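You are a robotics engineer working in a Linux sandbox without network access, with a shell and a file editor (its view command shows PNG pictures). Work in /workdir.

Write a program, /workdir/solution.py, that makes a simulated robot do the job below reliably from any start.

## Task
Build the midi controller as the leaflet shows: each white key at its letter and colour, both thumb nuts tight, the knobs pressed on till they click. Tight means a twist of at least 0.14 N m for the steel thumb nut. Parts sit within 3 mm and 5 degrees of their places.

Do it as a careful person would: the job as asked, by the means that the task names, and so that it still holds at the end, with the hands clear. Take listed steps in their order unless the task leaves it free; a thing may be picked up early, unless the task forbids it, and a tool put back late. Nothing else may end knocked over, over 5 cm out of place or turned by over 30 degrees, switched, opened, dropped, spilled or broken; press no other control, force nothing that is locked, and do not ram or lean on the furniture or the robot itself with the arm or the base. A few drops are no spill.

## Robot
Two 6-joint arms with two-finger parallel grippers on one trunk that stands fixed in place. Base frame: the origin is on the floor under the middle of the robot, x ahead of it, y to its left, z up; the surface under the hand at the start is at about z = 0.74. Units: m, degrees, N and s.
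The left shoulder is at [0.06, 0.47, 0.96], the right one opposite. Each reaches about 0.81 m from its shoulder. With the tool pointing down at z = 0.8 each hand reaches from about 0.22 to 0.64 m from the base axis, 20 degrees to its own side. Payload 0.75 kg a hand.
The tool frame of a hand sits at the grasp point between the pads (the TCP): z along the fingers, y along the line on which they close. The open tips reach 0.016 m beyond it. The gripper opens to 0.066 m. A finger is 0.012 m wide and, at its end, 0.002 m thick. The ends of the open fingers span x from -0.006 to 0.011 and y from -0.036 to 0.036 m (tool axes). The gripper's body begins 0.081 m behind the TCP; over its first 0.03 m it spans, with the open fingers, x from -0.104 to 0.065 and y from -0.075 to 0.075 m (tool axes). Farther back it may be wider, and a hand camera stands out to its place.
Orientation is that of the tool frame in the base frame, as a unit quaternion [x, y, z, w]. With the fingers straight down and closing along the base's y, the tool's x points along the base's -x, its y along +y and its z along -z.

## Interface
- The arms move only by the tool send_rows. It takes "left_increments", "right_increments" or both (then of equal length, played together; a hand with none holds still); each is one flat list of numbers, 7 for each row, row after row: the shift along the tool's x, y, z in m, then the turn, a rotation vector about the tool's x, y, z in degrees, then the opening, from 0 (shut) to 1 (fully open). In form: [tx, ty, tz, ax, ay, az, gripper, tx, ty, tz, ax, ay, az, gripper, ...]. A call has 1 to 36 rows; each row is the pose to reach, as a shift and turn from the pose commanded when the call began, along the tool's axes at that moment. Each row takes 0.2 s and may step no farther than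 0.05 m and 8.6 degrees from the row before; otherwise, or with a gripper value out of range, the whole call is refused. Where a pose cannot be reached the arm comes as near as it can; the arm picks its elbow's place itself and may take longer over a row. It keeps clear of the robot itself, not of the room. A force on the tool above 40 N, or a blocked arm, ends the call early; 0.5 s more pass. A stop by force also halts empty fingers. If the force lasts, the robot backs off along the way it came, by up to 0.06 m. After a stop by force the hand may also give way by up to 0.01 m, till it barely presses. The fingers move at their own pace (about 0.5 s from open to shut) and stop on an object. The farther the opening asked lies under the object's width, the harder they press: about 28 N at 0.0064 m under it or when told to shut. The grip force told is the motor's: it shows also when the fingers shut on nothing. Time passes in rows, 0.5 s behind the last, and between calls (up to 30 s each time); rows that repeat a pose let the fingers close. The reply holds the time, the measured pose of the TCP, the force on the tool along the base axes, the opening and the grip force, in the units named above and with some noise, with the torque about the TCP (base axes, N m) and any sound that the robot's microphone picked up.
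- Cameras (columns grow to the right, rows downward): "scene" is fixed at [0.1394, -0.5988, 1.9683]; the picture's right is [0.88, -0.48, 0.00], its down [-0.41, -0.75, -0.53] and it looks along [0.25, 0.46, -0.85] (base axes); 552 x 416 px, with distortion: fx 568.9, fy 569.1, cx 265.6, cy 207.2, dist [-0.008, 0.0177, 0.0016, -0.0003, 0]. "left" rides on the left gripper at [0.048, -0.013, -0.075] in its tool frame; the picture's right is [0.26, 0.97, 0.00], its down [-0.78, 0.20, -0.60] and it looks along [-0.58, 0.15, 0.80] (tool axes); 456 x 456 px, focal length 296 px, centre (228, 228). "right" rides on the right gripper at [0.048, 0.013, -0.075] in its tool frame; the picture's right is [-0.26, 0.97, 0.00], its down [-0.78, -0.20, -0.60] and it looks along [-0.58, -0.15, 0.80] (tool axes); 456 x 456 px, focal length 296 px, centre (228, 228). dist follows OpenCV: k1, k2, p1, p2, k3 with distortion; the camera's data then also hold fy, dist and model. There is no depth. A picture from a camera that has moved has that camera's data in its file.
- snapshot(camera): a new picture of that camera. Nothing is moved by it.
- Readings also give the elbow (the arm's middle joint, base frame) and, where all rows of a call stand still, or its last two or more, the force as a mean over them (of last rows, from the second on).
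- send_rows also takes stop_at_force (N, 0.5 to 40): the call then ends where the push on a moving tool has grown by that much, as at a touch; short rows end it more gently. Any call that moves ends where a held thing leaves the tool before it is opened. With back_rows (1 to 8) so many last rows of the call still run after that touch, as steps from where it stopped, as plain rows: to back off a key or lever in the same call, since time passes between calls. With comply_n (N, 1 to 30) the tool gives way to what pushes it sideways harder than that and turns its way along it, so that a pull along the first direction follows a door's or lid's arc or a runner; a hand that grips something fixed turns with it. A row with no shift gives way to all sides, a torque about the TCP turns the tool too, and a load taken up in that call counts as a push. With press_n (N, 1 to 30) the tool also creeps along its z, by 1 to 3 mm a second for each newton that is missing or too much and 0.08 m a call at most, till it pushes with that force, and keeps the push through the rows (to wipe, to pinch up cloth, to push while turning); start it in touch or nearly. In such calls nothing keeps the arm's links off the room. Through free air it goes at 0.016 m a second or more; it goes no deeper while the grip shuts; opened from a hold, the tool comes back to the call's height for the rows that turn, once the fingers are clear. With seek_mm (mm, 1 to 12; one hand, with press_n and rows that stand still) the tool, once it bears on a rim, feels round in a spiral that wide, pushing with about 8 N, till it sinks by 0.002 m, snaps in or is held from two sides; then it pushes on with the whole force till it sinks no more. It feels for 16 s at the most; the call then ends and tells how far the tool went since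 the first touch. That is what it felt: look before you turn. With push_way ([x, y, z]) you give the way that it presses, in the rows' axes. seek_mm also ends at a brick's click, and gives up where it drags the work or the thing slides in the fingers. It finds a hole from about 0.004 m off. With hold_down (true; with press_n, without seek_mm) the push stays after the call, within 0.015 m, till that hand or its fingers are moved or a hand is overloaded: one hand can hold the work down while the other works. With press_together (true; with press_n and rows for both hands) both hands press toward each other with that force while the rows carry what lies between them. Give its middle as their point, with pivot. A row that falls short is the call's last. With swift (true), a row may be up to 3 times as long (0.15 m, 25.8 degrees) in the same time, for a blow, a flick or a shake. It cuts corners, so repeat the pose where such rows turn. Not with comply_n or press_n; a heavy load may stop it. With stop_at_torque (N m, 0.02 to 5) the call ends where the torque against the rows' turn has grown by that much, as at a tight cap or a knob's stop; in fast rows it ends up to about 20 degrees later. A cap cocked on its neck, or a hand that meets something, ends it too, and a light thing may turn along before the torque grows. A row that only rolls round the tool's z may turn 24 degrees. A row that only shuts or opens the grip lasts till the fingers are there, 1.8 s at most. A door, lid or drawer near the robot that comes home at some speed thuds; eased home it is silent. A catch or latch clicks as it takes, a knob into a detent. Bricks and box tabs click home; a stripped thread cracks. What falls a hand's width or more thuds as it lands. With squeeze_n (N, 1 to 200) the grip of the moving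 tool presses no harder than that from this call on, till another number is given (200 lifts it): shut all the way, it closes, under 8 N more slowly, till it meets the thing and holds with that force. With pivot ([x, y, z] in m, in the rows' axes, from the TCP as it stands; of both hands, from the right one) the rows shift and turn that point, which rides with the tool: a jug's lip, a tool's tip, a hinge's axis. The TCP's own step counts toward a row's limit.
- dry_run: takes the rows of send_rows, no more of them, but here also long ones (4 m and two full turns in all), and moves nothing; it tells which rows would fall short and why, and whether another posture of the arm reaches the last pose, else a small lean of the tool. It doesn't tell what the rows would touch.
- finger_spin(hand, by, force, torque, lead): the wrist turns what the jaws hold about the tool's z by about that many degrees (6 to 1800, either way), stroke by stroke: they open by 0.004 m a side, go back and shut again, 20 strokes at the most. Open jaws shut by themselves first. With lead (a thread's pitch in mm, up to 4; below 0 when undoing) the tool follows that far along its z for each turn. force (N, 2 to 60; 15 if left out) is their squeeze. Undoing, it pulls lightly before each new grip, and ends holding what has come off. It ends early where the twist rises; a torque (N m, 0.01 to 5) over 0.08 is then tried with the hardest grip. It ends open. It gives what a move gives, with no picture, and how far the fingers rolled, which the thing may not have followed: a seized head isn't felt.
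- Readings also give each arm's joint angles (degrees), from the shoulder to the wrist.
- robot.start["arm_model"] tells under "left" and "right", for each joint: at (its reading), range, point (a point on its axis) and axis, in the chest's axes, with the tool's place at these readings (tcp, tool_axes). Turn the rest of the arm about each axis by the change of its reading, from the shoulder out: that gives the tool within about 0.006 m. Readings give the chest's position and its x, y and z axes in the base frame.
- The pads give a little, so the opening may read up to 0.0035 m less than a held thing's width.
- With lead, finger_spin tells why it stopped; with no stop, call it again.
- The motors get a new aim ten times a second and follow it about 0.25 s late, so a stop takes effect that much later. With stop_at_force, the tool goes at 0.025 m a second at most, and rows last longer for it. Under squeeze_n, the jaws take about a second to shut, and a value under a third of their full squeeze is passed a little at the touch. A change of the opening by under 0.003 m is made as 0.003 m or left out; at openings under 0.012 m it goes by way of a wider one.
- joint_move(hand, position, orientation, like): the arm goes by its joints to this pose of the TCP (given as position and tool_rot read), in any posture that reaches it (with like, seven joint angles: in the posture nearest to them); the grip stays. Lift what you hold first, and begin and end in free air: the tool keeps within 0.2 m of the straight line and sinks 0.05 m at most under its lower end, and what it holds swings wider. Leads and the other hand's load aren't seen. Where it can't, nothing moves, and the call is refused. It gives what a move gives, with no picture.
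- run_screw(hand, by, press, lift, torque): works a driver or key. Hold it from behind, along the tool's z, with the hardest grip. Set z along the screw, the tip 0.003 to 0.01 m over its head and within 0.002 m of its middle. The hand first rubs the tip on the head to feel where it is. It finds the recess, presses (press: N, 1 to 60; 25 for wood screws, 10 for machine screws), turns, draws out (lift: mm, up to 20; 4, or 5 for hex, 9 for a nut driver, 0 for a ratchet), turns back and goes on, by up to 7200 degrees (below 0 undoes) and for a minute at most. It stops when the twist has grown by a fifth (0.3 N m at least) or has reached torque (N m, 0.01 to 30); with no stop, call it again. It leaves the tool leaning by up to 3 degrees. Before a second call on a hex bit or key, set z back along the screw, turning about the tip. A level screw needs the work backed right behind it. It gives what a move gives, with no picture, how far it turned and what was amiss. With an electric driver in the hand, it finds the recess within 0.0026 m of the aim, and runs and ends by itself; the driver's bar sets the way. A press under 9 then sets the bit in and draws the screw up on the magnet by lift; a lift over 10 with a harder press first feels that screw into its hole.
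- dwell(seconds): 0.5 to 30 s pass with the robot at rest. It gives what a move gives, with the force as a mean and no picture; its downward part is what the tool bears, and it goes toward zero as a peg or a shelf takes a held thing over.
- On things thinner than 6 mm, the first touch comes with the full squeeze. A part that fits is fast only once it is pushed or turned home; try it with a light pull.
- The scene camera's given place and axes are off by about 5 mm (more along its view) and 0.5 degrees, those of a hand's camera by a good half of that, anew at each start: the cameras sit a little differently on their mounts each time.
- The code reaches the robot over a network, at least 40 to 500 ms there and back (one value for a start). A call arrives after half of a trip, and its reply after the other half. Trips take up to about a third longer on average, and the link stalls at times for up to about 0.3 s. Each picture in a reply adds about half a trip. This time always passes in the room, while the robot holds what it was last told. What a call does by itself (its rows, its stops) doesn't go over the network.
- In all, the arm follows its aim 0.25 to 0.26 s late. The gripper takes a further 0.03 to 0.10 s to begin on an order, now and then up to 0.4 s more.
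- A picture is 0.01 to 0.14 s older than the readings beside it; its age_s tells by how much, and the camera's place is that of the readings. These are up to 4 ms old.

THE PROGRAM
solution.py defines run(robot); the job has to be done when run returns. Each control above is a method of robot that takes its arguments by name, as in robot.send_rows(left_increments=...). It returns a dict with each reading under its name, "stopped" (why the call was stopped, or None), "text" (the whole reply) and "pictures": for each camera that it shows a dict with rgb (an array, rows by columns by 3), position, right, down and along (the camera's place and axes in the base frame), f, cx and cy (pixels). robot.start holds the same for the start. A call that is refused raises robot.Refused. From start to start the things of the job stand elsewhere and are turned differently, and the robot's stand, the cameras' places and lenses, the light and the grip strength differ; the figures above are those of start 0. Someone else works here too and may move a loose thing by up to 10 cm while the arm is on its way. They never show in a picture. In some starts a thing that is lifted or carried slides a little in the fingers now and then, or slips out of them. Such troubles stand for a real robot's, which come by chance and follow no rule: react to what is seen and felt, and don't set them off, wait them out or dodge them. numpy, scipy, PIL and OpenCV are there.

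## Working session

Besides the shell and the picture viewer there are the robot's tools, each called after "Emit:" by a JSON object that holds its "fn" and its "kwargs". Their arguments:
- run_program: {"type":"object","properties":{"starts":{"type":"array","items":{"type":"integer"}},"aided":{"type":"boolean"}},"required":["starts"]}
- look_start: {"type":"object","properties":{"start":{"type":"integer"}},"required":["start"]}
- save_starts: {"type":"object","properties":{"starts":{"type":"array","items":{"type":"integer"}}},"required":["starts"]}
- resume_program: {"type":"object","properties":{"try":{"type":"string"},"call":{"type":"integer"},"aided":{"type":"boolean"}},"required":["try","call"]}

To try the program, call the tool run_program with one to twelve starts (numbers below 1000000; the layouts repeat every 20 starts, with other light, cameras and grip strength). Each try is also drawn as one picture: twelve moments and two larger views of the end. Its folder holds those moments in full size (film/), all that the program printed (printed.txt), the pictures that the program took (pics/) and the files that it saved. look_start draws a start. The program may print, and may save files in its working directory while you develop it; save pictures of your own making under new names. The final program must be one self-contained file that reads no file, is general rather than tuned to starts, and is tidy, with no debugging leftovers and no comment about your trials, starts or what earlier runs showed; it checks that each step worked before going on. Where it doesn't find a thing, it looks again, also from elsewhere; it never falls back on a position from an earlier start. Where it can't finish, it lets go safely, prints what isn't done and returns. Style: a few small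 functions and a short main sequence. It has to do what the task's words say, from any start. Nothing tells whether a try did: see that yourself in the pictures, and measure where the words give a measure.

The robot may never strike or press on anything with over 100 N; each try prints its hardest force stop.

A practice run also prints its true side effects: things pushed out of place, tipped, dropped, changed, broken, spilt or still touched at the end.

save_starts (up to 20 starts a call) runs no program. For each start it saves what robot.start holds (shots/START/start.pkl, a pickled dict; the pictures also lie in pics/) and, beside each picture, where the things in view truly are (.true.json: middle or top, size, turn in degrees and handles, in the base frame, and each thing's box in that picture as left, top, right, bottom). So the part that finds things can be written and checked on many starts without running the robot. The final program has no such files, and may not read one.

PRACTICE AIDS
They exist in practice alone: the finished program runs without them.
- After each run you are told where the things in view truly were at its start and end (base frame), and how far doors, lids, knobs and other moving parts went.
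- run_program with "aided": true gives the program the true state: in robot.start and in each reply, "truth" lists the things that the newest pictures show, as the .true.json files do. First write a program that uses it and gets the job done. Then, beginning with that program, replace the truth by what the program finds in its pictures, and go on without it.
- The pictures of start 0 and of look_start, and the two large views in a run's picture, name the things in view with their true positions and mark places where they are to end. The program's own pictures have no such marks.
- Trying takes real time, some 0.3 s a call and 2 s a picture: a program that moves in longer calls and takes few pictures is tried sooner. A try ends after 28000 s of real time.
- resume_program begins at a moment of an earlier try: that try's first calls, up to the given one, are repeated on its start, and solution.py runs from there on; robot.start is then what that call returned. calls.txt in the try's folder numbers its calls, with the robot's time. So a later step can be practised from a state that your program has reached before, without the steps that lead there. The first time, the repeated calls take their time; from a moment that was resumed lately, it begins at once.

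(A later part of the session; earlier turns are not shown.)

```bash
cd /workdir; ls; ls src dev; wc -l src/*; cat src/a_geometry.py src/b_vision.py
```

```text
__pycache__
dev
pics
runs
shots
solution.py
src
src_v1
src_v2
start0
v
dev:
a1.py
a2.py
a3.py
a4.py
a5.py
a6.py
b1.pkl
b1.py
b2.py
b3.py
b4.py
b5.py
b6.py
b7.py
b8.py
b9.py
base.py
bench0.pkl
bench1.pkl
bench2.pkl
bench3.pkl
bench6.pkl
bench8.pkl
c1.py
c2.py
c3.py
c4.py
c5.py
c6.py
c7.py
c8.py
cal.pkl
casem.py
d1.py
d2.py
d3.py
d4.py
d5.py
d6.py
devtools.py
ds.py
e1.py
e2.py
e3.py
e4.py
e5.py
e6.py
exp.py
fake.py
jm.py
kin.py
lib.py
m1.py
m2.py
mk.sh
mkr.sh
mont.py
p1.py
plot.py
res.py
sh.py
state.py
state1.py
state2.py
truth.pkl
x1.py
x2.py
x3.py
x4.py
x5.py
x6.py
x7.py
x8.py
x9.py

src:
a_geometry.py
b_vision.py
c_kinematics.py
d_kit.py
e_arm.py
f_find.py
g_bench.py
   82 src/a_geometry.py
  228 src/b_vision.py
   39 src/c_kinematics.py
  159 src/d_kit.py
  184 src/e_arm.py
  269 src/f_find.py
  161 src/g_bench.py
 1122 total
"""Builds the MIDI controller from its kit. Lengths are in mm, angles in degrees, poses are 4x4 matrices."""
import functools
import itertools

import cv2
import numpy as np
from scipy.optimize import least_squares
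from scipy.spatial import ConvexHull
from scipy.spatial.transform import Rotation

# ---------------------------------------------------------------- geometry


def pose(rot=None, at=(0, 0, 0)):
    T = np.eye(4)
    T[:3, 3] = at
    if rot is not None:
        T[:3, :3] = rot
    return T


def shift(x=0, y=0, z=0):
    return pose(at=(x, y, z))


def turn(axis, angle):
    i, j = {'x': (1, 2), 'y': (2, 0), 'z': (0, 1)}[axis]
    T = np.eye(4)
    T[i, i] = T[j, j] = np.cos(np.radians(angle))
    T[j, i] = np.sin(np.radians(angle))
    T[i, j] = -T[j, i]
    return T


def inv(T):
    return pose(T[:3, :3].T, -T[:3, :3].T @ T[:3, 3])


def apply(T, points):
    return np.asarray(points, float) @ T[:3, :3].T + T[:3, 3]


def step(x):
    """The pose for a shift and a rotation vector."""
    return pose(Rotation.from_rotvec(x[3:], degrees=True).as_matrix(), x[:3])


def gap(A, B):
    """Shift and rotation vector that lead from A to B, in A's axes."""
    D = inv(A) @ B
    return np.r_[D[:3, 3], Rotation.from_matrix(D[:3, :3]).as_rotvec(degrees=True)]


def norm(v):
    return np.linalg.norm(v, axis=-1)


def unit(v):
    return np.asarray(v, float) / np.maximum(norm(v), 1e-9)[..., None]


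def heading(T):
    return np.degrees(np.arctan2(T[1, 0], T[0, 0]))


def wrap(angle):
    return (angle + 180) % 360 - 180


def rect(x0, x1, y0, y1):
    return [(x0, y0), (x1, y0), (x1, y1), (x0, y1)]


def circle(x, y, radius, n=16):
    a = np.arange(n) * 2 * np.pi / n
    return np.c_[x + radius * np.cos(a), y + radius * np.sin(a)]


def lifted(outline, z):
    return np.c_[outline, np.full(len(outline), z)]


# ---------------------------------------------------------------- fitting models to pictures

FOCAL, CENTRE, SIZE = 295.9, 228.0, 456
FINGER = [[(7.3, 0, 16.5), (-2.8, 0, 16.5), (7.3, 1.5, 16.5), (20.6, 28.5, -45), (-24, 2, -45), (-24, 28, -45), (12, 5, -45)],
          [(27, 6, -45), (27.5, 24, -44.5), (32, 6, -53), (32, 24, -53), (-30, 2, -75), (-30, 60, -75), (20, 42, -45),
           (22, 6, -68), (22, 50, -68)]]


class Shape:
    """A rigid thing: convex blocks that hide what is behind them, and the edges that a camera sees of it."""

    def __init__(self):
        self.blocks, self.corners, self.rods = [], [], []
        self.edges, self.skin = np.zeros((0, 12)), np.zeros((0, 3))

    def hull(self, corners):
        hull = ConvexHull(corners)
        self.corners.append(hull.points)
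        self.blocks.append(np.unique(hull.equations.round(6), axis=0))
        pairs = {tuple(sorted(pair)) for face in hull.simplices for pair in itertools.combinations(face, 2)}
        lines = [np.linspace(a, b, 2 + int(norm(b - a) / 8)) for a, b in hull.points[np.array(list(pairs))]]
        self.skin = np.unique(np.vstack([self.skin, *lines]), axis=0)

    def block(self, outline, z0, z1):
        self.hull(np.r_[lifted(outline, z0), lifted(outline, z1)])

    def edge(self, a, b, contrast=(0, 0, 0), spacing=2.5, facing=(0, 0, 0)):
        """contrast: the colour on the left of a -> b less the one on its right; zero takes any edge.
        With facing, the edge counts only when it is seen from that side."""
        a, b = np.array(a, float), np.array(b, float)
        n = max(1, int(norm(b - a) / spacing))
        along = (np.arange(n)[:, None] + 1) / (n + 1)
        self.edges = np.r_[self.edges, np.c_[a + along * (b - a), np.tile(np.r_[unit(b - a), unit(contrast), facing], (n, 1))]]

    def loop(self, outline, z, contrast=(0, 0, 0), spacing=2.5):
        corners = lifted(outline, z)
        for a, b in zip(corners, np.roll(corners, -1, 0)):
            self.edge(a, b, contrast, spacing)

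    def walls(self, outline, z0, z1, spacing=4):
        """The foot and the upright edges of a prism."""
        corners = lifted(outline, z0)
        for a, b in zip(corners, np.roll(corners, -1, 0)):
            self.edge(a, b, spacing=spacing, facing=np.cross(unit(b - a), (0, 0, 1)) - (0, 0, 0.25))
            if len(corners) < 10:
                self.edge(a, a + (0, 0, z1 - z0))

    def drum(self, radius, z0, z1, x=0, y=0):
        self.block(circle(x, y, radius), z0, z1)
        self.loop(circle(x, y, radius + 0.1, 24), z1)
        self.walls(circle(x, y, radius + 0.1, 24), z0, z1)
        self.rods.append((x, y, radius, z0, z1))

    def outline(self, eye):
        """Edge samples (place, direction, contrast) as they are seen from eye, with the flanks of round rods."""
        rows = [self.edges[((eye - self.edges[:, :3]) * self.edges[:, 9:]).sum(1) >= 0, :9]]
        for x, y, radius, z0, z1 in self.rods:
            to = eye[:2] - (x, y)
            if norm(to) > 2 * radius:
                z = np.arange(z0 + 1, z1 - 0.5, 1.5)
                for s in (-1, 1):
                    a = np.arctan2(to[1], to[0]) + s * np.arccos(radius / norm(to))
                    row = np.tile(np.r_[x + radius * np.cos(a), y + radius * np.sin(a), 0, 0, 0, s, 0, 0, 0], (len(z), 1))
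                    row[:, 2] = z
                    rows.append(row)
        rows = np.vstack(rows)
        ray = unit(eye - rows[:, :3])
        rows[abs(ray[:, 2]) < 0.2, 6:] = 0
        return rows[abs((ray * rows[:, 3:6]).sum(1)) < 0.93]

    def contains(self, points, swell=0):
        return np.any([(points @ planes[:, :3].T + planes[:, 3]).max(1) < swell for planes in self.blocks], axis=0)

    def touches(self, other, T, margin):
        """Whether the other shape, standing at T in this one's frame, comes within margin."""
        for a, points in ((self, apply(T, other.skin)), (other, apply(inv(T), self.skin))):
            points = points[((points > a.skin.min(0) - margin) & (points < a.skin.max(0) + margin)).all(1)]
            if len(points) and a.contains(points, margin).any():
                return True
        return False

    def hides(self, eye, points, swell=-0.15):
        hidden = np.zeros(len(points), bool)
        for planes in self.blocks:
            near = planes[:, :3] @ eye + planes[:, 3] - swell
            far = points @ planes[:, :3].T + planes[:, 3] - swell
            cut = near / np.where(abs(near - far) < 1e-9, 1e-9, near - far)
            enter = np.where(near > 0, np.where(far < 0, cut, 2), 0).max(1)
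            leave = np.where((near <= 0) & (far > 0), cut, 1).min(1)
            hidden |= enter < leave
        return hidden


def pixel(points):
    return CENTRE + FOCAL * points[..., :2] / np.maximum(points[..., 2:], 1)


def finger_mask(mount, opening, margin):
    mask = np.zeros((SIZE, SIZE), np.uint8)
    for piece, s in itertools.product(FINGER, (-1, 1)):
        corners = (np.array(piece) + (0, opening / 2, 0)) * (1, s, 1)
        cv2.fillConvexPoly(mask, cv2.convexHull(pixel(apply(inv(mount), corners)).round().astype(np.int32)), 1)
    return cv2.dilate(mask, cv2.getStructuringElement(cv2.MORPH_ELLIPSE, (2 * margin + 1,) * 2)) > 0


class View:
    """A picture with the camera's pose and the pixels that the fingers cover."""

    def __init__(self, rgb, camera, covered):
        self.rgb, self.camera, self.covered = rgb.astype(np.float32), camera, covered
        self.smooth, self.tints = cv2.GaussianBlur(self.rgb, (0, 0), 0.7), None

    def colours(self, uv, image=None):
        flat = np.ascontiguousarray(uv.reshape(len(uv), -1, 2), np.float32)
        found = cv2.remap(self.smooth if image is None else image, flat, None, cv2.INTER_LINEAR, borderMode=cv2.BORDER_REPLICATE)
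        return found.reshape(uv.shape[:-1] + (-1,))

    def shows(self, points, others=()):
        """Which of these points (base frame) are in the picture, clear of the fingers and of other things."""
        local = apply(inv(self.camera), points)
        uv = pixel(local)
        ok = (local[:, 2] > 20) & (abs(uv - CENTRE).max(1) < CENTRE - 4)
        ok[ok] = ~self.covered[tuple(uv[ok].round().astype(int).T[::-1])]
        for shape, T in others:
            ok[ok] = ~shape.hides(apply(inv(T), self.camera[:3, 3]), apply(inv(T), points[ok]), 1.0)
        return ok

    def edges(self, shape, T, others=()):
        """The shape's edge samples that should be visible when it stands at T."""
        eye = apply(inv(T), self.camera[:3, 3])
        rows = shape.outline(eye)
        rows = rows[self.shows(apply(T, rows[:, :3]), others)]
        return rows[~shape.hides(eye, rows[:, :3])]

    def project(self, rows, T):
        """Pixels of edge samples, their normals toward the edge's left, and how the pixels move with a step of T."""
        M = inv(self.camera) @ T
        local = apply(M, rows[:, :3])
        uv = pixel(local)
        slope = np.concatenate([np.broadcast_to(np.eye(2), (len(rows), 2, 2)), -(local[:, :2] / local[:, 2:])[..., None]], 2)
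        slope = slope @ M[:3, :3] * (FOCAL / local[:, 2, None, None])
        tangent = unit(np.einsum('nij,nj->ni', slope, rows[:, 3:6]))
        motion = np.concatenate([slope, np.cross(rows[:, None, :3], slope) * np.pi / 180], 2)
        return uv, tangent[:, ::-1] * (1, -1), motion


def strength(change, level, contrast):
    """How well a change of colour across an edge matches the expected contrast, from 0 to 1."""
    size = np.where(contrast.any(-1), (change * contrast).sum(-1), norm(change))
    return np.maximum(size, 0) / (level + 30)


def edge_candidates(view, uv, normal, contrast, reach):
    """Offsets and weights of the colour steps within reach pixels to both sides of each edge sample."""
    s = np.arange(-reach - 2, reach + 3.0)
    line = uv[:, None] + s[:, None] * normal[:, None]
    profile = sum(view.colours(line + k * normal[:, None, ::-1] * (1, -1)) for k in (-1.5, 0, 1.5)) / 3
    change = (profile[:, 2:] - profile[:, :-2]) / 2
    size = strength(change, 0, contrast[:, None])
    a, b, c = size[:, :-2], size[:, 1:-1], size[:, 2:]
    offset = s[2:-2] + np.clip((c - a) / (2 * np.maximum(2 * b - a - c, 1e-6)), -0.5, 0.5)
    b = b * 30 / (profile[:, 2:-2].mean(2) + 30)
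    return offset, ((size[:, 1:-1] >= a) & (size[:, 1:-1] > c)) * b ** 2 / (b ** 2 + 0.05 ** 2)


def slide(view, shape, T, span, swing, others=()):
    """Coarse search: the shift within span and the turn within swing, both level, at which most edges match."""
    rows = view.edges(shape, T, others)
    if len(rows) < 10:
        return T
    rows = rows[::1 + len(rows) // 160]
    uv, normal, motion = view.project(rows, T)
    level = T[:3, :3].T
    scale = [norm(motion[:, :, :3] @ level[:, 0]).mean(), norm(motion[:, :, 3:] @ level[:, 2]).max()]
    pitch = max(2.0, span * scale[0] / 10)
    blurred = cv2.GaussianBlur(view.rgb, (0, 0), 0.6 * pitch)
    table = np.dstack([np.gradient(blurred, axis=1) * pitch, np.gradient(blurred, axis=0) * pitch, blurred.mean(2)])
    table[view.covered, :6] = 0
    grid = [np.linspace(-r, r, 2 * int(np.ceil(r * k / pitch)) + 1) for r, k in ((span, scale[0]), (swing, scale[1] / 1.5))]
    best = (-1, None)
    for angle in grid[1]:
        moves = np.array([np.r_[level @ (x, y, 0), level[:, 2] * angle] for x in grid[0] for y in grid[0]])
        at = np.clip(uv + np.einsum('nij,kj->kni', motion, moves), 0, SIZE - 1).round().astype(int)
        found = table[at[..., 1], at[..., 0]]
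        size = strength(found[..., :3] * normal[:, :1] + found[..., 3:6] * normal[:, 1:], found[..., 6], rows[:, 6:])
        score = (size / (size + 0.15)).mean(1)
        if score.max() > best[0]:
            best = (score.max(), moves[score.argmax()])
    return T @ step(best[1])


class Fit:
    """A fitted pose, the share and number of edge samples that agree with it, and its information matrix."""

    def __init__(self, T, share=0.0, count=0, info=np.zeros((6, 6))):
        self.T, self.share, self.count, self.info, self.score = T, share, count, info, 0.0


def edge_terms(view, shape, T, others, reach):
    rows = view.edges(shape, T, others)
    if not len(rows):
        return np.zeros((0, 6)), *np.zeros((2, 0, 2 * reach + 3))
    uv, normal, motion = view.project(rows, T)
    return np.einsum('ni,nij->nj', normal, motion), *edge_candidates(view, uv, normal, rows[:, 6:], reach + 1)


def fit(views, shape, T, prior, spread, others=(), reaches=(8, 4, 2)):
    """Moves T till the shape's edges lie on those of the pictures; spread tells how far it may stray from prior."""
    hold = np.diag(1 / np.array(spread, float) ** 2)
    for reach in reaches:
        J, offset, weight = map(np.vstack, zip(*[edge_terms(view, shape, T, others, reach) for view in views]))
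        if len(J) < 8:
            return Fit(T)
        x, start, each = np.zeros(6), gap(prior, T), np.arange(len(J))
        for width in reach * np.array([0.8, 0.6, 0.45, 0.35]):
            miss = offset - (J @ x)[:, None]
            match = weight / (1 + (miss / width) ** 2) ** 2
            pick = match.argmax(1)
            w = match[each, pick] * 0.25
            info = J.T @ (J * w[:, None])
            x = np.linalg.solve(info + hold, J.T @ (w * offset[each, pick]) - hold @ start)
        T = T @ step(x)
    agree = (weight * (abs(offset - (J @ x)[:, None]) < 1.2)).max(1)
    result = Fit(T, agree.mean(), agree.sum(), info)
    result.soft = w.mean() * 4  # DEV
    return result
```

```bash
cd /workdir; cat src/c_kinematics.py src/d_kit.py
```

```text
# ---------------------------------------------------------------- arm kinematics

SIGN = {'left': -1, 'right': 1}
UPPER, FORE, HAND, CRANK = 305.86, 300.0, 199.64, 11.227
DOWN = turn('y', 180)


def shoulder(side):
    return np.array([60.0, -470.0 * SIGN[side], 960.0])


def joint_frames(side, q):
    """The frames behind each of the six joints; the last one is the tool's."""
    s = SIGN[side]
    links = (pose(at=shoulder(side)) @ turn('z', s * q[0]), turn('y', q[1] + CRANK), shift(z=UPPER) @ turn('y', q[2] - CRANK),
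             shift(z=FORE) @ turn('z', s * q[3]), turn('y', q[4]), turn('z', s * q[5]) @ shift(z=HAND))
    return list(itertools.accumulate(links, np.matmul))


def forward(side, q):
    return joint_frames(side, q)[-1]


def stretch(side, T):
    return norm(T[:3, 3] - HAND * T[:3, 2] - shoulder(side))


def inverse(side, T):
    wrist = T[:3, 3] - HAND * T[:3, 2] - shoulder(side)
    d = np.clip(norm(wrist), 50, UPPER + FORE - 0.5)
    bend = np.degrees(np.arccos((d * d - UPPER ** 2 - FORE ** 2) / (2 * UPPER * FORE)))
    up = np.degrees(np.arctan2(norm(wrist[:2]), wrist[2]) - np.arccos((d * d + UPPER ** 2 - FORE ** 2) / (2 * UPPER * d)))
    azimuth = np.degrees(np.arctan2(wrist[1], wrist[0]))
    R = inv(turn('z', azimuth) @ turn('y', up + bend)) @ T
    a, b, c = np.degrees([np.arctan2(R[1, 2], R[0, 2]), np.arccos(np.clip(R[2, 2], -1, 1)), np.arctan2(R[2, 1], -R[2, 0])])
    s = SIGN[side]
    return np.array([s * azimuth, up - CRANK, bend + CRANK, s * a, b, s * c])


# ---------------------------------------------------------------- the kit
# A part's origin is the middle of its underside, x runs along it. The case's x runs from its letters to its hinge pins.

MAT_Z, TABLE_Z = 749.0, 740.0
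BRIGHT, DARK, RED = (1, 1, 1), (-1, -1, -1), (1, -0.5, -0.5)
PITCH, HINGE_X, HOLE_X, KEY_BED, HINGE_TIP = 23.5, 59.55, 61.95, 19.5, 39.0
STUD_X, STUD_Y, STUD_TIP, CHEEK_TOP = 55.55, 106.5, 60.5, 39.5
# letter: label colour, the label's hue against the mat, and the two sides of the key's shank
WHITE_KEYS = {'C': ((200, 50, 50), (1.10, 0.02), -1.65, 11.05), 'D': ((235, 130, 45), (0.62, -0.52), -6.33, 6.33),
              'E': ((235, 200, 55), (0.27, -0.80), -11.05, 1.65), 'F': ((80, 170, 70), (-0.40, -0.42), -0.95, 11.05),
              'G': ((50, 165, 165), (-0.52, 0.12), -4.34, 7.67), 'A': ((60, 100, 190), (-0.20, 0.56), -7.67, 4.34),
              'B': ((150, 70, 185), (0.52, 0.70), -11.05, 0.95), 'high C': ((230, 100, 150), (0.64, 0.28), -11.05, 11.05)}
BLACK_KEYS = {'C#': 72.83, 'D#': 44.65, 'F#': 3.36, 'G#': -23.5, 'A#': -50.36}
SHAFTS, SHAFT_Y, RAIL_TOP, SHAFT_TIP = {'orange': -66.3, 'green': -26.3}, 2.2, 9.5, 23.0


def label_y(letter):
    return (3.5 - list(WHITE_KEYS).index(letter)) * PITCH


def case_shape():
    s = Shape()
    for side in (-1, 1):
        s.block(rect(-87.1, 78.05, 95.2 * side, 117.8 * side), 0, 38.9)
        s.block(circle(STUD_X, STUD_Y * side, 2.5, 6), 38, STUD_TIP)
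        top = lifted([(-87.1, 95.4 * side), (-87.1, 117.65 * side), (78.05, 117.65 * side), (78.05, 95.4 * side)][::-side], 38.9)
        for i in range(4):
            s.edge(top[i], top[(i + 1) % 4], (1, -0.8, -0.2) if i < 3 else (1, 0, -0.5), 4)
    for x0, x1, z, contrast in ((-60.35, -48.5, 19.55, RED), (2.55, 12.45, 19.55, RED), (51.6, 67.2, 19.4, BRIGHT)):
        s.block(rect(x0, x1, -94.45, 94.45), 0, z)
        s.loop(rect(x0, x1, -94.45, 94.45), z, contrast)
    for x0, x1, z in ((69.3, 78.5, 38.7), (-87.4, -74.9, 19.0), (-87, 78, 9.0)):
        s.block(rect(x0, x1, -94.45, 94.45), 0, z)
    for letter, (colour, _, _, _) in WHITE_KEYS.items():
        s.loop(rect(-85.65, -75.65, label_y(letter) - 6, label_y(letter) + 6), 19.0, np.array(colour) - 0.7 * np.mean(colour))
    return s


def white_key_shape(letter):
    colour, _, y0, y1 = WHITE_KEYS[letter]
    s = Shape()
    s.block(rect(-69.9, -25.1, -11.05, 11.05), 0, 15)
    s.block(rect(-30, 69.9, y0, y1), 0, 15)
    outline = list(dict.fromkeys([(-69.9, -11.05), (-25.1, -11.05), (-25.1, y0), (69.9, y0), (69.9, y1), (-25.1, y1), (-25.1, 11.05), (-69.9, 11.05)]))
    top = lifted(outline, 15)
    for a, b in zip(top, np.roll(top, -1, 0)):
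        s.edge(a, b, BRIGHT, 2.5 if a[1] == b[1] else 1.5)
    s.walls(outline, 0, 15, 6)
    s.loop(rect(-63, -53, -6, 6), 15, np.array(colour) - 230, 2)
    s.loop(circle(HOLE_X, (y0 + y1) / 2, 2.58, 12), 15, DARK)
    return s


def black_key_shape():
    s = Shape()
    s.block(rect(-46.8, 46.8, -5.8, 5.8), 0, 14.8)
    s.block(rect(-45.3, 8.8, -4.9, 4.9), 10, 24.8)
    s.loop(rect(-46.8, 46.8, -5.8, 5.8), 14.8)
    s.loop(rect(-45.3, 8.8, -4.9, 4.9), 24.8)
    s.walls(rect(-46.8, 46.8, -5.8, 5.8), 0, 14.8, 2.5)
    for x, y in rect(-45.3, 8.8, -4.9, 4.9):
        s.edge((x, y, 14.8), (x, y, 24.8))
    s.loop(circle(38.9, 0, 2.58, 12), 14.8, DARK)
    return s


def strip_shape():
    s = Shape()
    s.block(rect(-94.1, 94.1, -10.2, 10.2), 0, 2)
    s.block(rect(-91.8, 91.8, -6.8, 6.8), 1, 5)
    s.block(rect(-88, 88, -4, 4), 4, 8.5)
    s.loop(rect(-94.1, 94.1, -10.2, 10.2), 2, (-1, 0.6, -0.4), 2)
    s.loop(rect(-91.8, 91.8, -6.8, 6.8), 5, (1, -0.3, 0.7), 2)
    return s


def rail_shape():
    s = Shape()
    s.block(rect(-118, 118, -23, 23), 0, RAIL_TOP)
    s.loop(rect(-118, 118, -23, 23), RAIL_TOP, (-1, 0, 1))
    s.walls(rect(-118, 118, -23, 23), 0, RAIL_TOP, 8)
    s.loop(rect(12.25, 78.35, -4.2, 15.85), RAIL_TOP, spacing=1.5)
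    for x in (-STUD_Y, STUD_Y):
        s.loop(circle(x, 0, 3.28, 14), RAIL_TOP, DARK)
    for x in SHAFTS.values():
        s.block(circle(x, SHAFT_Y, 2.76, 8), RAIL_TOP - 1, SHAFT_TIP)
        s.loop(circle(x, SHAFT_Y, 2.76, 8), SHAFT_TIP - 0.3)
    return s


def round_shape(drums, holes):
    s = Shape()
    for radius, z0, z1 in drums:
        s.drum(radius, z0, z1)
    for z in holes:
        s.loop(circle(0, 0, 3.1, 16)[::1 if z else -1], z, DARK)
    return s


CASE = case_shape()
# The ways that a long (False) or a round (True) part can lie, each with its odds.
RESTS = {False: [([np.eye(4)], 1), ([turn('x', 22), turn('x', -22)], 0.95), ([turn('x', a) for a in (90, -90, 180)], 0.75)],
         True: [([np.eye(4)], 1.2), ([turn('x', 180)] + [turn('z', a) @ turn('y', 90) for a in range(0, 180, 30)], 1.1)]}


class Grip:
    """The tool in a part's frame: closing along y on width, pitched toward +x, the fingers' lowest corners at the height of tips."""

    def __init__(self, tips, width, pitch, flip, cost=0.0):
        self.T = shift(*tips) @ shift(z=5 * abs(np.sin(np.radians(pitch)))) @ turn('y', -pitch) @ turn('z', 180 * flip) @ DOWN @ shift(-2.4, 0, -16.5)
        self.width, self.cost = width, cost + (pitch / 35) ** 2
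        self.pitch, self.flip, self.tips = pitch, flip, tips  # DEV


class Part:
    """seat is the part's place in the case and T where it is now, if that is known. holes go over pins that begin entry above the
    seat, and it may be let go up to drop above it. Each of sites is a place to grip: the fingertips, the width and a cost."""

    def __init__(self, name, kind, shape, colour, seat, holes, entry, drop, sites):
        self.name, self.kind, self.shape, self.colour, self.seat = name, kind, shape, colour, seat
        self.holes, self.entry, self.drop = lifted(holes, 0), entry, drop
        self.round = kind in ('nut', 'knob')
        self.turns = [turn('z', angle) for angle in range(0, 360, 15 if self.round else 360)]
        self.grips = [Grip(tips, width, pitch, flip, cost + 0.3 * (flip == self.round))
                      for tips, width, cost in sites for pitch in range(0 if self.round else -48, 52, 6 - self.round) for flip in (0, 1)]
        self.corners = np.vstack(shape.corners)
        self.middle = (self.corners.min(0) + self.corners.max(0)) / 2
        spots = np.random.default_rng(0).uniform(self.corners.min(0), self.corners.max(0), (400, 3))
        self.inside = spots[shape.contains(spots, -0.9)][:60]
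        self.T, self.seated, self.absent = None, False, []


def white_key(letter):
    _, _, y0, y1 = WHITE_KEYS[letter]
    sites = [((x, 0, 9.5), 22.1, cost) for x, cost in ((-60, 0.4), (-48, 0.1), (-35, 0))]
    sites += [((x, (y0 + y1) / 2, 9.5), y1 - y0, cost) for x, cost in ((-12, 0.1), (15, 0.2), (45, 0.5))]
    return Part(letter + ' key', 'white', white_key_shape(letter), 'white', shift(HINGE_X - HOLE_X, label_y(letter), KEY_BED),
                [(HOLE_X, (y0 + y1) / 2), (-20, 0)], HINGE_TIP - KEY_BED, 12, sites)


def kit():
    """The parts in the leaflet's order."""
    across = turn('z', -90)
    rail = shift(STUD_X, 0, CHEEK_TOP) @ across
    parts = [Part('contact strip', 'strip', strip_shape(), 'strip', shift(-22.5, 0, 9) @ across, [(-60, 0), (60, 0)], CHEEK_TOP - 9, 4,
                  [((x, 0, 2.4), 13.6, (x / 50) ** 2) for x in range(-60, 61, 20)])]
    parts += [white_key(letter) for letter in WHITE_KEYS]
    parts += [Part(name + ' key', 'black', black_key_shape(), 'black', shift(HINGE_X - 38.9, y, KEY_BED), [(38.9, 0), (-30, 0)], HINGE_TIP - KEY_BED, 4,
                   [((x, 0, 17.5), 9.8, cost) for x, cost in ((-36, 0.3), (-20, 0.1), (-3, 0))] + [((25, 0, 5), 11.6, 0.3)])
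              for name, y in BLACK_KEYS.items()]
    parts += [Part('control rail', 'rail', rail_shape(), 'blue', rail, [(-STUD_Y, 0), (STUD_Y, 0)], STUD_TIP - CHEEK_TOP, 6,
                   [((x, 0, 2), 46, (x / 45) ** 2) for x in range(-75, 76, 15)])]
    parts += [Part(side + ' thumb nut', 'nut', round_shape([(7, 0, 5), (10, 5, 16)], (0, 16)), 'steel', rail @ shift(STUD_Y * SIGN[side], 0, RAIL_TOP),
                   [(0, 0)], STUD_TIP - CHEEK_TOP - RAIL_TOP, 4, [((0, 0, 5), 20, 0)]) for side in SIGN]
    parts += [Part(colour + ' knob', 'knob', round_shape([(9, 0, 17)], (0,)), colour, rail @ shift(x, SHAFT_Y, RAIL_TOP + 3),
                   [(0, 0)], SHAFT_TIP - RAIL_TOP - 3, 4, [((0, 0, 5), 18, 0)]) for colour, x in SHAFTS.items()]
    return parts
```

```bash
cd /workdir; cat src/e_arm.py src/g_bench.py
```

```text
# ---------------------------------------------------------------- the arms

# How far the joints' zero points, the camera's mount and the arm's base may be from their nominal values.
ERROR_SPREAD = np.array([0.01, 1, 1, 4, 2, 3, 2, 2, 5, 0.3, 0.3, 0.3, 30, 30, 2, 0.5, 0.5, 6])
JOINT_LOW, JOINT_HIGH = np.array([-120, -60, -30, -85, 8, -170]), np.array([120, 100, 150, 85, 118, 170])
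FULL_OPENING, FULL_STRETCH = 66.0, 598.0


def vector(values):
    return [float(v) for v in np.ravel(values)]


def reading_pose(reply, side):
    return pose(Rotation.from_quat(reply[side + '_tool_rot']).as_matrix(), np.array(reply[side + '_position']) * 1000)


def camera_pose(picture):
    axes = np.array([picture['right'], picture['down'], picture['along']]).T
    return pose(Rotation.from_matrix(axes).as_matrix(), np.array(picture['position']) * 1000)


def friction(q):
    """Where the joints come to rest against their aims: a droop under gravity, give or take the friction."""
    out = (UPPER * np.sin(np.radians(q[1] + CRANK)) + FORE * np.sin(np.radians(q[1] + q[2]))) / 580
    return np.array([0, 1.35 * out, 0.4, 0, 0, 0]), np.array([0.3, 0.3 + 0.5 * out, 0.35, 0.1, 0.1, 0.25])


class Arm:
    """One arm. Poses are true ones: the readings are corrected by what calibration has found."""

    def __init__(self, robot, side):
        self.robot, self.side = robot, side
        self.nominal_mount = shift(48.2, 12.75 * SIGN[side], -74.6) @ turn('z', 14.85 * SIGN[side] - 90) @ turn('x', 36.68) @ turn('z', 180)
        self.camera_bias = (camera_pose(robot.start['pictures'][side]) - reading_pose(robot.start, side) @ self.nominal_mount)[:3, 3]
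        self.base, self.mount, self.zero = self.corrections(np.zeros(18))
        self.margin, self.mat_colour = 14, np.array([85.0, 90.0, 73.0])
        self.grip, self.held, self.in_hand, self.parked = FULL_OPENING, None, None, False
        self.note(robot.start, lost=True)

    def corrections(self, error):
        at = pose(at=shoulder(self.side))
        return at @ step(error[12:]) @ inv(at), self.nominal_mount @ step(error[6:12]), error[:6]

    def note(self, reply, lost=False):
        self.reply, read = reply, reading_pose(reply, self.side)
        self.q = inverse(self.side, read)
        self.opening = reply[self.side + '_gripper_width'] * 1000
        self.force = np.array(reply[self.side + '_contact_force'])
        if lost or reply.get('stopped'):
            self.commanded, self.planned, self.synced = read, self.q, False

    def tool(self, q=None):
        return self.base @ forward(self.side, (self.q if q is None else q) + self.zero)

    def joints(self, T):
        return inverse(self.side, inv(self.base) @ T) - self.zero

    def reaches(self, T, spare=0):
        q = self.joints(T)
        return stretch(self.side, inv(self.base) @ T) < FULL_STRETCH - spare and (q > JOINT_LOW).all() and (q < JOINT_HIGH).all()

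    def send(self, aims, **options):
        """Plays joint aims as rows; returns why the call was stopped, if it was."""
        for k in range(0, len(aims), 16):
            poses = [forward(self.side, q) for q in aims[k:k + 16]]
            rows = [np.r_[gap(self.commanded, T) / (1000, 1000, 1000, 1, 1, 1), self.grip / FULL_OPENING] for T in poses]
            self.commanded = poses[-1]
            self.note(self.robot.send_rows(**{self.side + '_increments': vector(rows)}, **options))
            if self.reply['stopped']:
                return self.reply['stopped']
        return None

    def aim(self, q):
        """The aim that brings the joints to q from where they were last headed, against droop and friction."""
        droop, drag = friction(q)
        moved = q - self.planned
        self.planned = q
        aim = q - droop + drag * np.sign(moved) * (abs(moved) > 0.02)
        aim[2] = max(aim[2], CRANK + 9)
        return aim

    def follow(self, path, rest=0, **options):
        """Goes through the joint positions of path, in rows short enough for the robot, and stands for rest rows."""
        aims, last = [], inverse(self.side, self.commanded)
        for q in path:
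            aim = self.aim(q)
            d = gap(forward(self.side, last), forward(self.side, aim))
            n = int(max(norm(d[:3]) / 42, norm(d[3:]) / 7.8)) + 1
            aims += [last + (aim - last) * (i + 1) / n for i in range(n)]
            last = aim
        return self.send(aims + [last] * rest, **options)

        self.grip = min(opening, FULL_OPENING)
        self.follow([], rest=3)

    def glide(self, T):
        """One joint move to T, which is steadier than rows and makes the commanded pose known again."""
        self.commanded = forward(self.side, self.aim(self.joints(T)))
        self.synced = True
        self.note(self.robot.joint_move(hand=self.side, position=vector(self.commanded[:3, 3] / 1000), like=self.reply[self.side + '_joint angles'],
                                        orientation=vector(Rotation.from_matrix(self.commanded[:3, :3]).as_quat())))

    def settle(self, goal, points, tolerance):
        """Comes down on goal from a short run-up till these points of the tool are over their places. Returns the aim for that."""
        aim = goal
        for attempt in range(12):
            self.glide(self.tool(self.joints(shift(z=12) @ aim) + (0.6, 0, 0, 0, 0, 0)))
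            self.glide(aim)
            miss = apply(self.tool(), points) - apply(goal, points)
            if norm(miss * (1, 1, 0.3)).max() < tolerance * (1 + attempt / 10):
                break
            aim = aim @ step(gap(self.tool(), goal) * (0.5 if attempt else 0.9))
        log('settle', attempt, miss.ravel())  # DEV
        return shift(z=-miss[:, 2].mean()) @ aim

    def line(self, goal, stride=15, start=None):
        start = self.tool(self.planned) if start is None else start
        d = gap(start, goal)
        n = int(max(norm(d[:3]) / stride, norm(d[3:]) / 6)) + 1
        return [self.joints(start @ step(d * (i + 1) / n)) for i in range(n)]

    def raised(self, T, floor):
        """T, lifted till the hand and what it holds are above floor, and drawn in if that is out of reach."""
        points = HAND_POINTS if self.held is None else np.r_[HAND_POINTS, apply(self.in_hand, self.held.corners)]
        T = shift(z=max(0, floor - apply(T, points)[:, 2].min())) @ T
        inward = unit((shoulder(self.side) - T[:3, 3] + HAND * T[:3, 2]) * (1, 1, 0))
        return pose(at=inward * 1.1 * max(0, stretch(self.side, inv(self.base) @ T) - FULL_STRETCH)) @ T

    def travel(self, goal, floor=MAT_Z + 85):
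        """Goes up, over at a height that clears the kit, and down to goal."""
        self.parked = False
        if not self.synced:
            self.follow(self.line(self.raised(self.tool(), floor), 30))
            self.glide(self.tool(self.planned))
        start, end = self.raised(self.tool(self.planned), floor), self.raised(goal, floor)
        a, b = self.joints(start), self.joints(end)
        n = int(abs((b - a) / (3.5, 4, 5, 7, 7, 7.3)).max()) + 1
        over = [self.joints(self.raised(self.tool(a + (b - a) * (i + 1) / n), floor)) for i in range(n)]
        return self.follow(self.line(start, 30) + over + self.line(goal, 25, end), rest=2)

    def park(self):
        if not self.parked:
            self.travel(shift(230, -430 * SIGN[self.side], 930) @ DOWN, MAT_Z + 120)
        self.parked = True

    def look(self):
        picture = self.robot.snapshot(camera=self.side)['pictures'][self.side]
        q = inverse(self.side, pose(at=-self.camera_bias) @ camera_pose(picture) @ inv(self.nominal_mount))
        view = View(picture['rgb'], self.tool(q) @ self.mount, finger_mask(self.mount, self.opening, self.margin))
        view.q, view.tool, view.arm = q, self.tool(q), self
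        return view


@functools.cache
def hand_shape(opening):
    s = Shape()
    for side in (-1, 1):
        def slab(x0, x1, thickness, z):
            return lifted(rect(x0, x1, side * opening / 2, side * (opening / 2 + thickness)), z)
        s.hull(np.r_[slab(-2.8, 7.5, 2, 16.5), slab(-24, 20.6, 28, -45)])
        s.hull(np.r_[slab(-24, 28, 28, -45), slab(-32, 32, 42, -81)])
    s.block(rect(-104, 65, -75, 75), -111, -81)
    s.block(rect(30, 68, -35, 35), -90, -73)
    return s


HAND_POINTS = np.array([(x, y, -81) for x in (-104, 65) for y in (-75, 75)] + [(x, y, 16) for x in (-3, 8) for y in (-35, 35)])


def viewpoints(arm, target, distance, floor, rolls=range(0, 360, 30)):
    """Poses that show target where the fingers leave the picture free, each with its look's slant from the vertical."""
    ray = arm.mount[:3, :3] @ unit((0, -0.3, 1))
    upright = pose(Rotation.align_vectors([(0, 0, 1)], [ray])[0].as_matrix()) @ pose(at=-arm.mount[:3, 3] - distance * ray)
    found = []
    for slant, azimuth in [(0, 0)] + list(itertools.product((10, 20, 30, 40, 50), range(0, 360, 20))):
        lean = pose(at=target) @ turn('z', azimuth) @ turn('y', slant) @ turn('z', -azimuth)
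        for roll in rolls:
            T = lean @ turn('z', roll) @ DOWN @ upright
            if apply(T, HAND_POINTS)[:, 2].min() > floor and arm.reaches(T, 8):
                found.append((slant, T))
    return found


# ---------------------------------------------------------------- what is known of the table


class Bench:
    def __init__(self, robot):
        self.robot, self.arms, self.parts = robot, [Arm(robot, side) for side in SIGN], kit()
        self.case = self.home = self.ground = None
        self.bare = np.zeros(GRID.shape[:2], bool)

    def others(self, part=None):
        """The case and all parts that stand somewhere, but for this one."""
        skip = [part] + [arm.held for arm in self.arms]
        return [(CASE, self.case)] + [(p.shape, self.case @ p.seat if p.seated else p.T)
                                      for p in self.parts if p not in skip and (p.seated or p.T is not None)]

    def clear(self, shape, T, part=None, margin=1.0):
        """Whether the shape at T keeps off the ground and off everything but part."""
        skin = apply(T, shape.skin)
        return ((skin[:, 2] > self.ground[tuple(cells(skin).T)] + margin).all()
                and not any(shape.touches(other, inv(T) @ at, margin) for other, at in self.others(part)))

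    def use(self, arm):
        for other in self.arms:
            if other is not arm:
                other.park()
        return arm

    def nearest_arm(self, point):
        return self.use(min(self.arms, key=lambda arm: norm(apply(arm.base, shoulder(arm.side)) - point)))

    def map(self, views):
        """The plan of the table in these views; notes where it is bare."""
        plan = floor_plan(views, MAT_Z + 10)
        bare = np.where(self.ground == MAT_Z, plan['mat'], plan['table'] & (self.ground > 0))
        self.bare = np.where(plan['seen'], bare, self.bare)
        return plan

    def spot(self, part, views, plan):
        found = search(part, views, plan, self.others(part), self.ground)
        log('spot', part.name, round(found.score, 2), None if found.T is None else (found.T[:3, 3], found.T[:3, 2]))  # DEV
        part.T = found.T if found.score > 0.45 else None

    def survey(self, offset=0):
        """Looks over the whole table for all the parts that are not in the case."""
        views = []
        for arm in self.arms:
            if self.home is None or arm.margin > 6:
                self.case = self.home = calibrate(self.use(arm), self.home)
            views += survey(self.use(arm), self.home, offset)
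        if self.ground is None:
            self.ground = ground_plan(views)
        plan = self.map(views)
        loose = [part for part in self.parts if not part.seated]
        for part in loose:
            part.T = None
        for part in sorted(loose, key=lambda part: -np.ptp(part.corners, axis=0)[0]):
            self.spot(part, views, plan)
        save('survey%d' % offset, dict(case=self.case, views=[pack(v) for v in views]))  # DEV

    def find(self, part):
        """Looks for the part again: near where it was, then all over the table."""
        if part.T is not None:
            last = np.r_[part.T[:2, 3], MAT_Z]
            arm = self.nearest_arm(last)
            views = look_down(arm, last + (20, 0, 0), 300) + look_down(arm, last - (60, 0, 0), 260)
            self.spot(part, views, self.map(views))
        for offset in (25, -25):
            if part.T is None:
                self.survey(offset)
        if part.T is None:
            raise Stuck(f'the {part.name} is not to be found')


# ---------------------------------------------------------------- choosing grips


def strain(stretches):
    """The cost of reaching this far."""
    return np.where(stretches < FULL_STRETCH - 4, np.maximum(stretches - 545, 0) ** 2 / 1500, np.inf)


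def stance(bench, arm, part, tool, width, T, drop=0):
    """The best way to have the tool (in the part's frame) on the part at T, or up to drop over it: the cost and the part's pose."""
    tools = [T @ S @ tool for S in part.turns]
    costs = [strain(stretch(arm.side, inv(arm.base) @ U)) + 8 * U[2, 1] ** 2 + (arm.joints(U)[5] / 400) ** 2 for U in tools]
    for k in np.argsort(costs):
        if np.isfinite(costs[k]) and tools[k][2, 2] < -0.55 and arm.reaches(tools[k]):
            for z in np.arange(0, drop + 0.1, 1.0):
                if bench.clear(hand_shape(round(width + 7)), shift(z=z) @ tools[k], part):
                    return costs[k] + 0.05 * z, shift(z=z) @ T @ part.turns[k]
    return np.inf, None


def holds(bench, part, T, drop=0):
    """The cost of each arm and grip that can hold the part at T."""
    costs = {(arm, grip): stance(bench, arm, part, grip.T, grip.width, T, drop)[0] + grip.cost / 2 for arm in bench.arms for grip in part.grips}
    return {hold: cost for hold, cost in costs.items() if np.isfinite(cost)}


def free_spots(bench, part):
    """Level poses in which the part would stand on bare, even ground with room round it."""
    taken, (length, width, _) = heights(bench.others(part), 2) > 0, np.ptp(part.corners, axis=0)
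    bare = cv2.morphologyEx(bench.bare.astype(np.uint8), cv2.MORPH_CLOSE, np.ones((2, 2), np.uint8)) > 0
    if part.T is not None and abs(part.T[2, 3] - MAT_Z) < 4:
        bare |= heights([(part.shape, part.T)], 4) > 0
    spots = []
    for yaw, z in itertools.product(range(0, 1 if part.round else 360, 15), (MAT_Z, TABLE_Z)):
        room, foot = stencil(length, width + 8, yaw) < 5, stencil(0.7 * length, width, yaw) < 4
        free = cv2.erode((~taken & (bare | (bench.ground < z))).astype(np.uint8), room.astype(np.uint8), borderValue=0)
        free &= cv2.erode((bench.ground == z).astype(np.uint8), foot.astype(np.uint8), borderValue=0)
        free &= cv2.erode((bench.ground <= z).astype(np.uint8), room.astype(np.uint8))
        spots += [shift(x, y, z) @ turn('z', yaw) for x, y in GRID[::4, ::4][free[::4, ::4] > 0]]
    return np.array(spots).reshape(-1, 4, 4)


def reach_costs(part, spots, options):
    """For each spot, what each of the options (arm and grip, with a cost of its own) would cost there, going by reach alone."""
    costs = []
    for (arm, grip), cost in options.items():
        wrists = np.array([S @ grip.T @ (0, 0, -HAND, 1) for S in part.turns])
        stretches = norm((spots[:, :3] @ wrists.T).transpose(0, 2, 1) - apply(arm.base, shoulder(arm.side))).min(1)
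        costs.append(cost + strain(stretches + 6))
    return np.array(costs).T


def stopover(bench, part, stages, liking):
    """A free spot that suits one hold of each stage, and the hold of the first stage for it."""
    spots = free_spots(bench, part)
    if not len(spots) or not all(stages):
        return None
    costs = [reach_costs(part, spots, options) for options in stages]
    total = sum(c.min(1) for c in costs) + liking(spots[:, :3, 3])
    for _ in range(40):
        k = total.argmin()
        if not np.isfinite(total[k]):
            break
        chosen = [next((hold for hold in (list(options)[i] for i in np.argsort(c[k])[:40] if np.isfinite(c[k, i]))
                        if stance(bench, hold[0], part, hold[1].T, hold[1].width + 4, spots[k])[1] is not None), None)
                  for options, c in zip(stages, costs)]
        if all(chosen):
            return *chosen[0], spots[k]
        total[(norm(spots[:, :3, 3] - spots[k, :3, 3]) < 18) & (spots[:, :3, 0] @ spots[k, :3, 0] > 0.93)] = np.inf
    return None


def plan_move(bench, part):
    """The next move on the part's way to its seat: the arm, the grip, and a spot on the table if it has to change grips there."""
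    takes, puts = holds(bench, part, part.T), holds(bench, part, bench.case @ part.seat, part.drop)
    if not puts:
        raise Stuck(f'the place of the {part.name} is out of reach')
    direct = [hold for hold in takes if hold in puts]
    if direct:
        return *min(direct, key=lambda hold: takes[hold] + puts[hold]), None
    return stopover(bench, part, [takes, puts], lambda at: norm(at - bench.case[:3, 3]) / 200)


def plan_aside(bench, part):
    """The move that takes the part out of the way, to one side of the table."""
    return stopover(bench, part, [holds(bench, part, part.T)], lambda at: abs(abs(at[:, 1]) - 370) / 40 + abs(at[:, 0] - 420) / 100)
```

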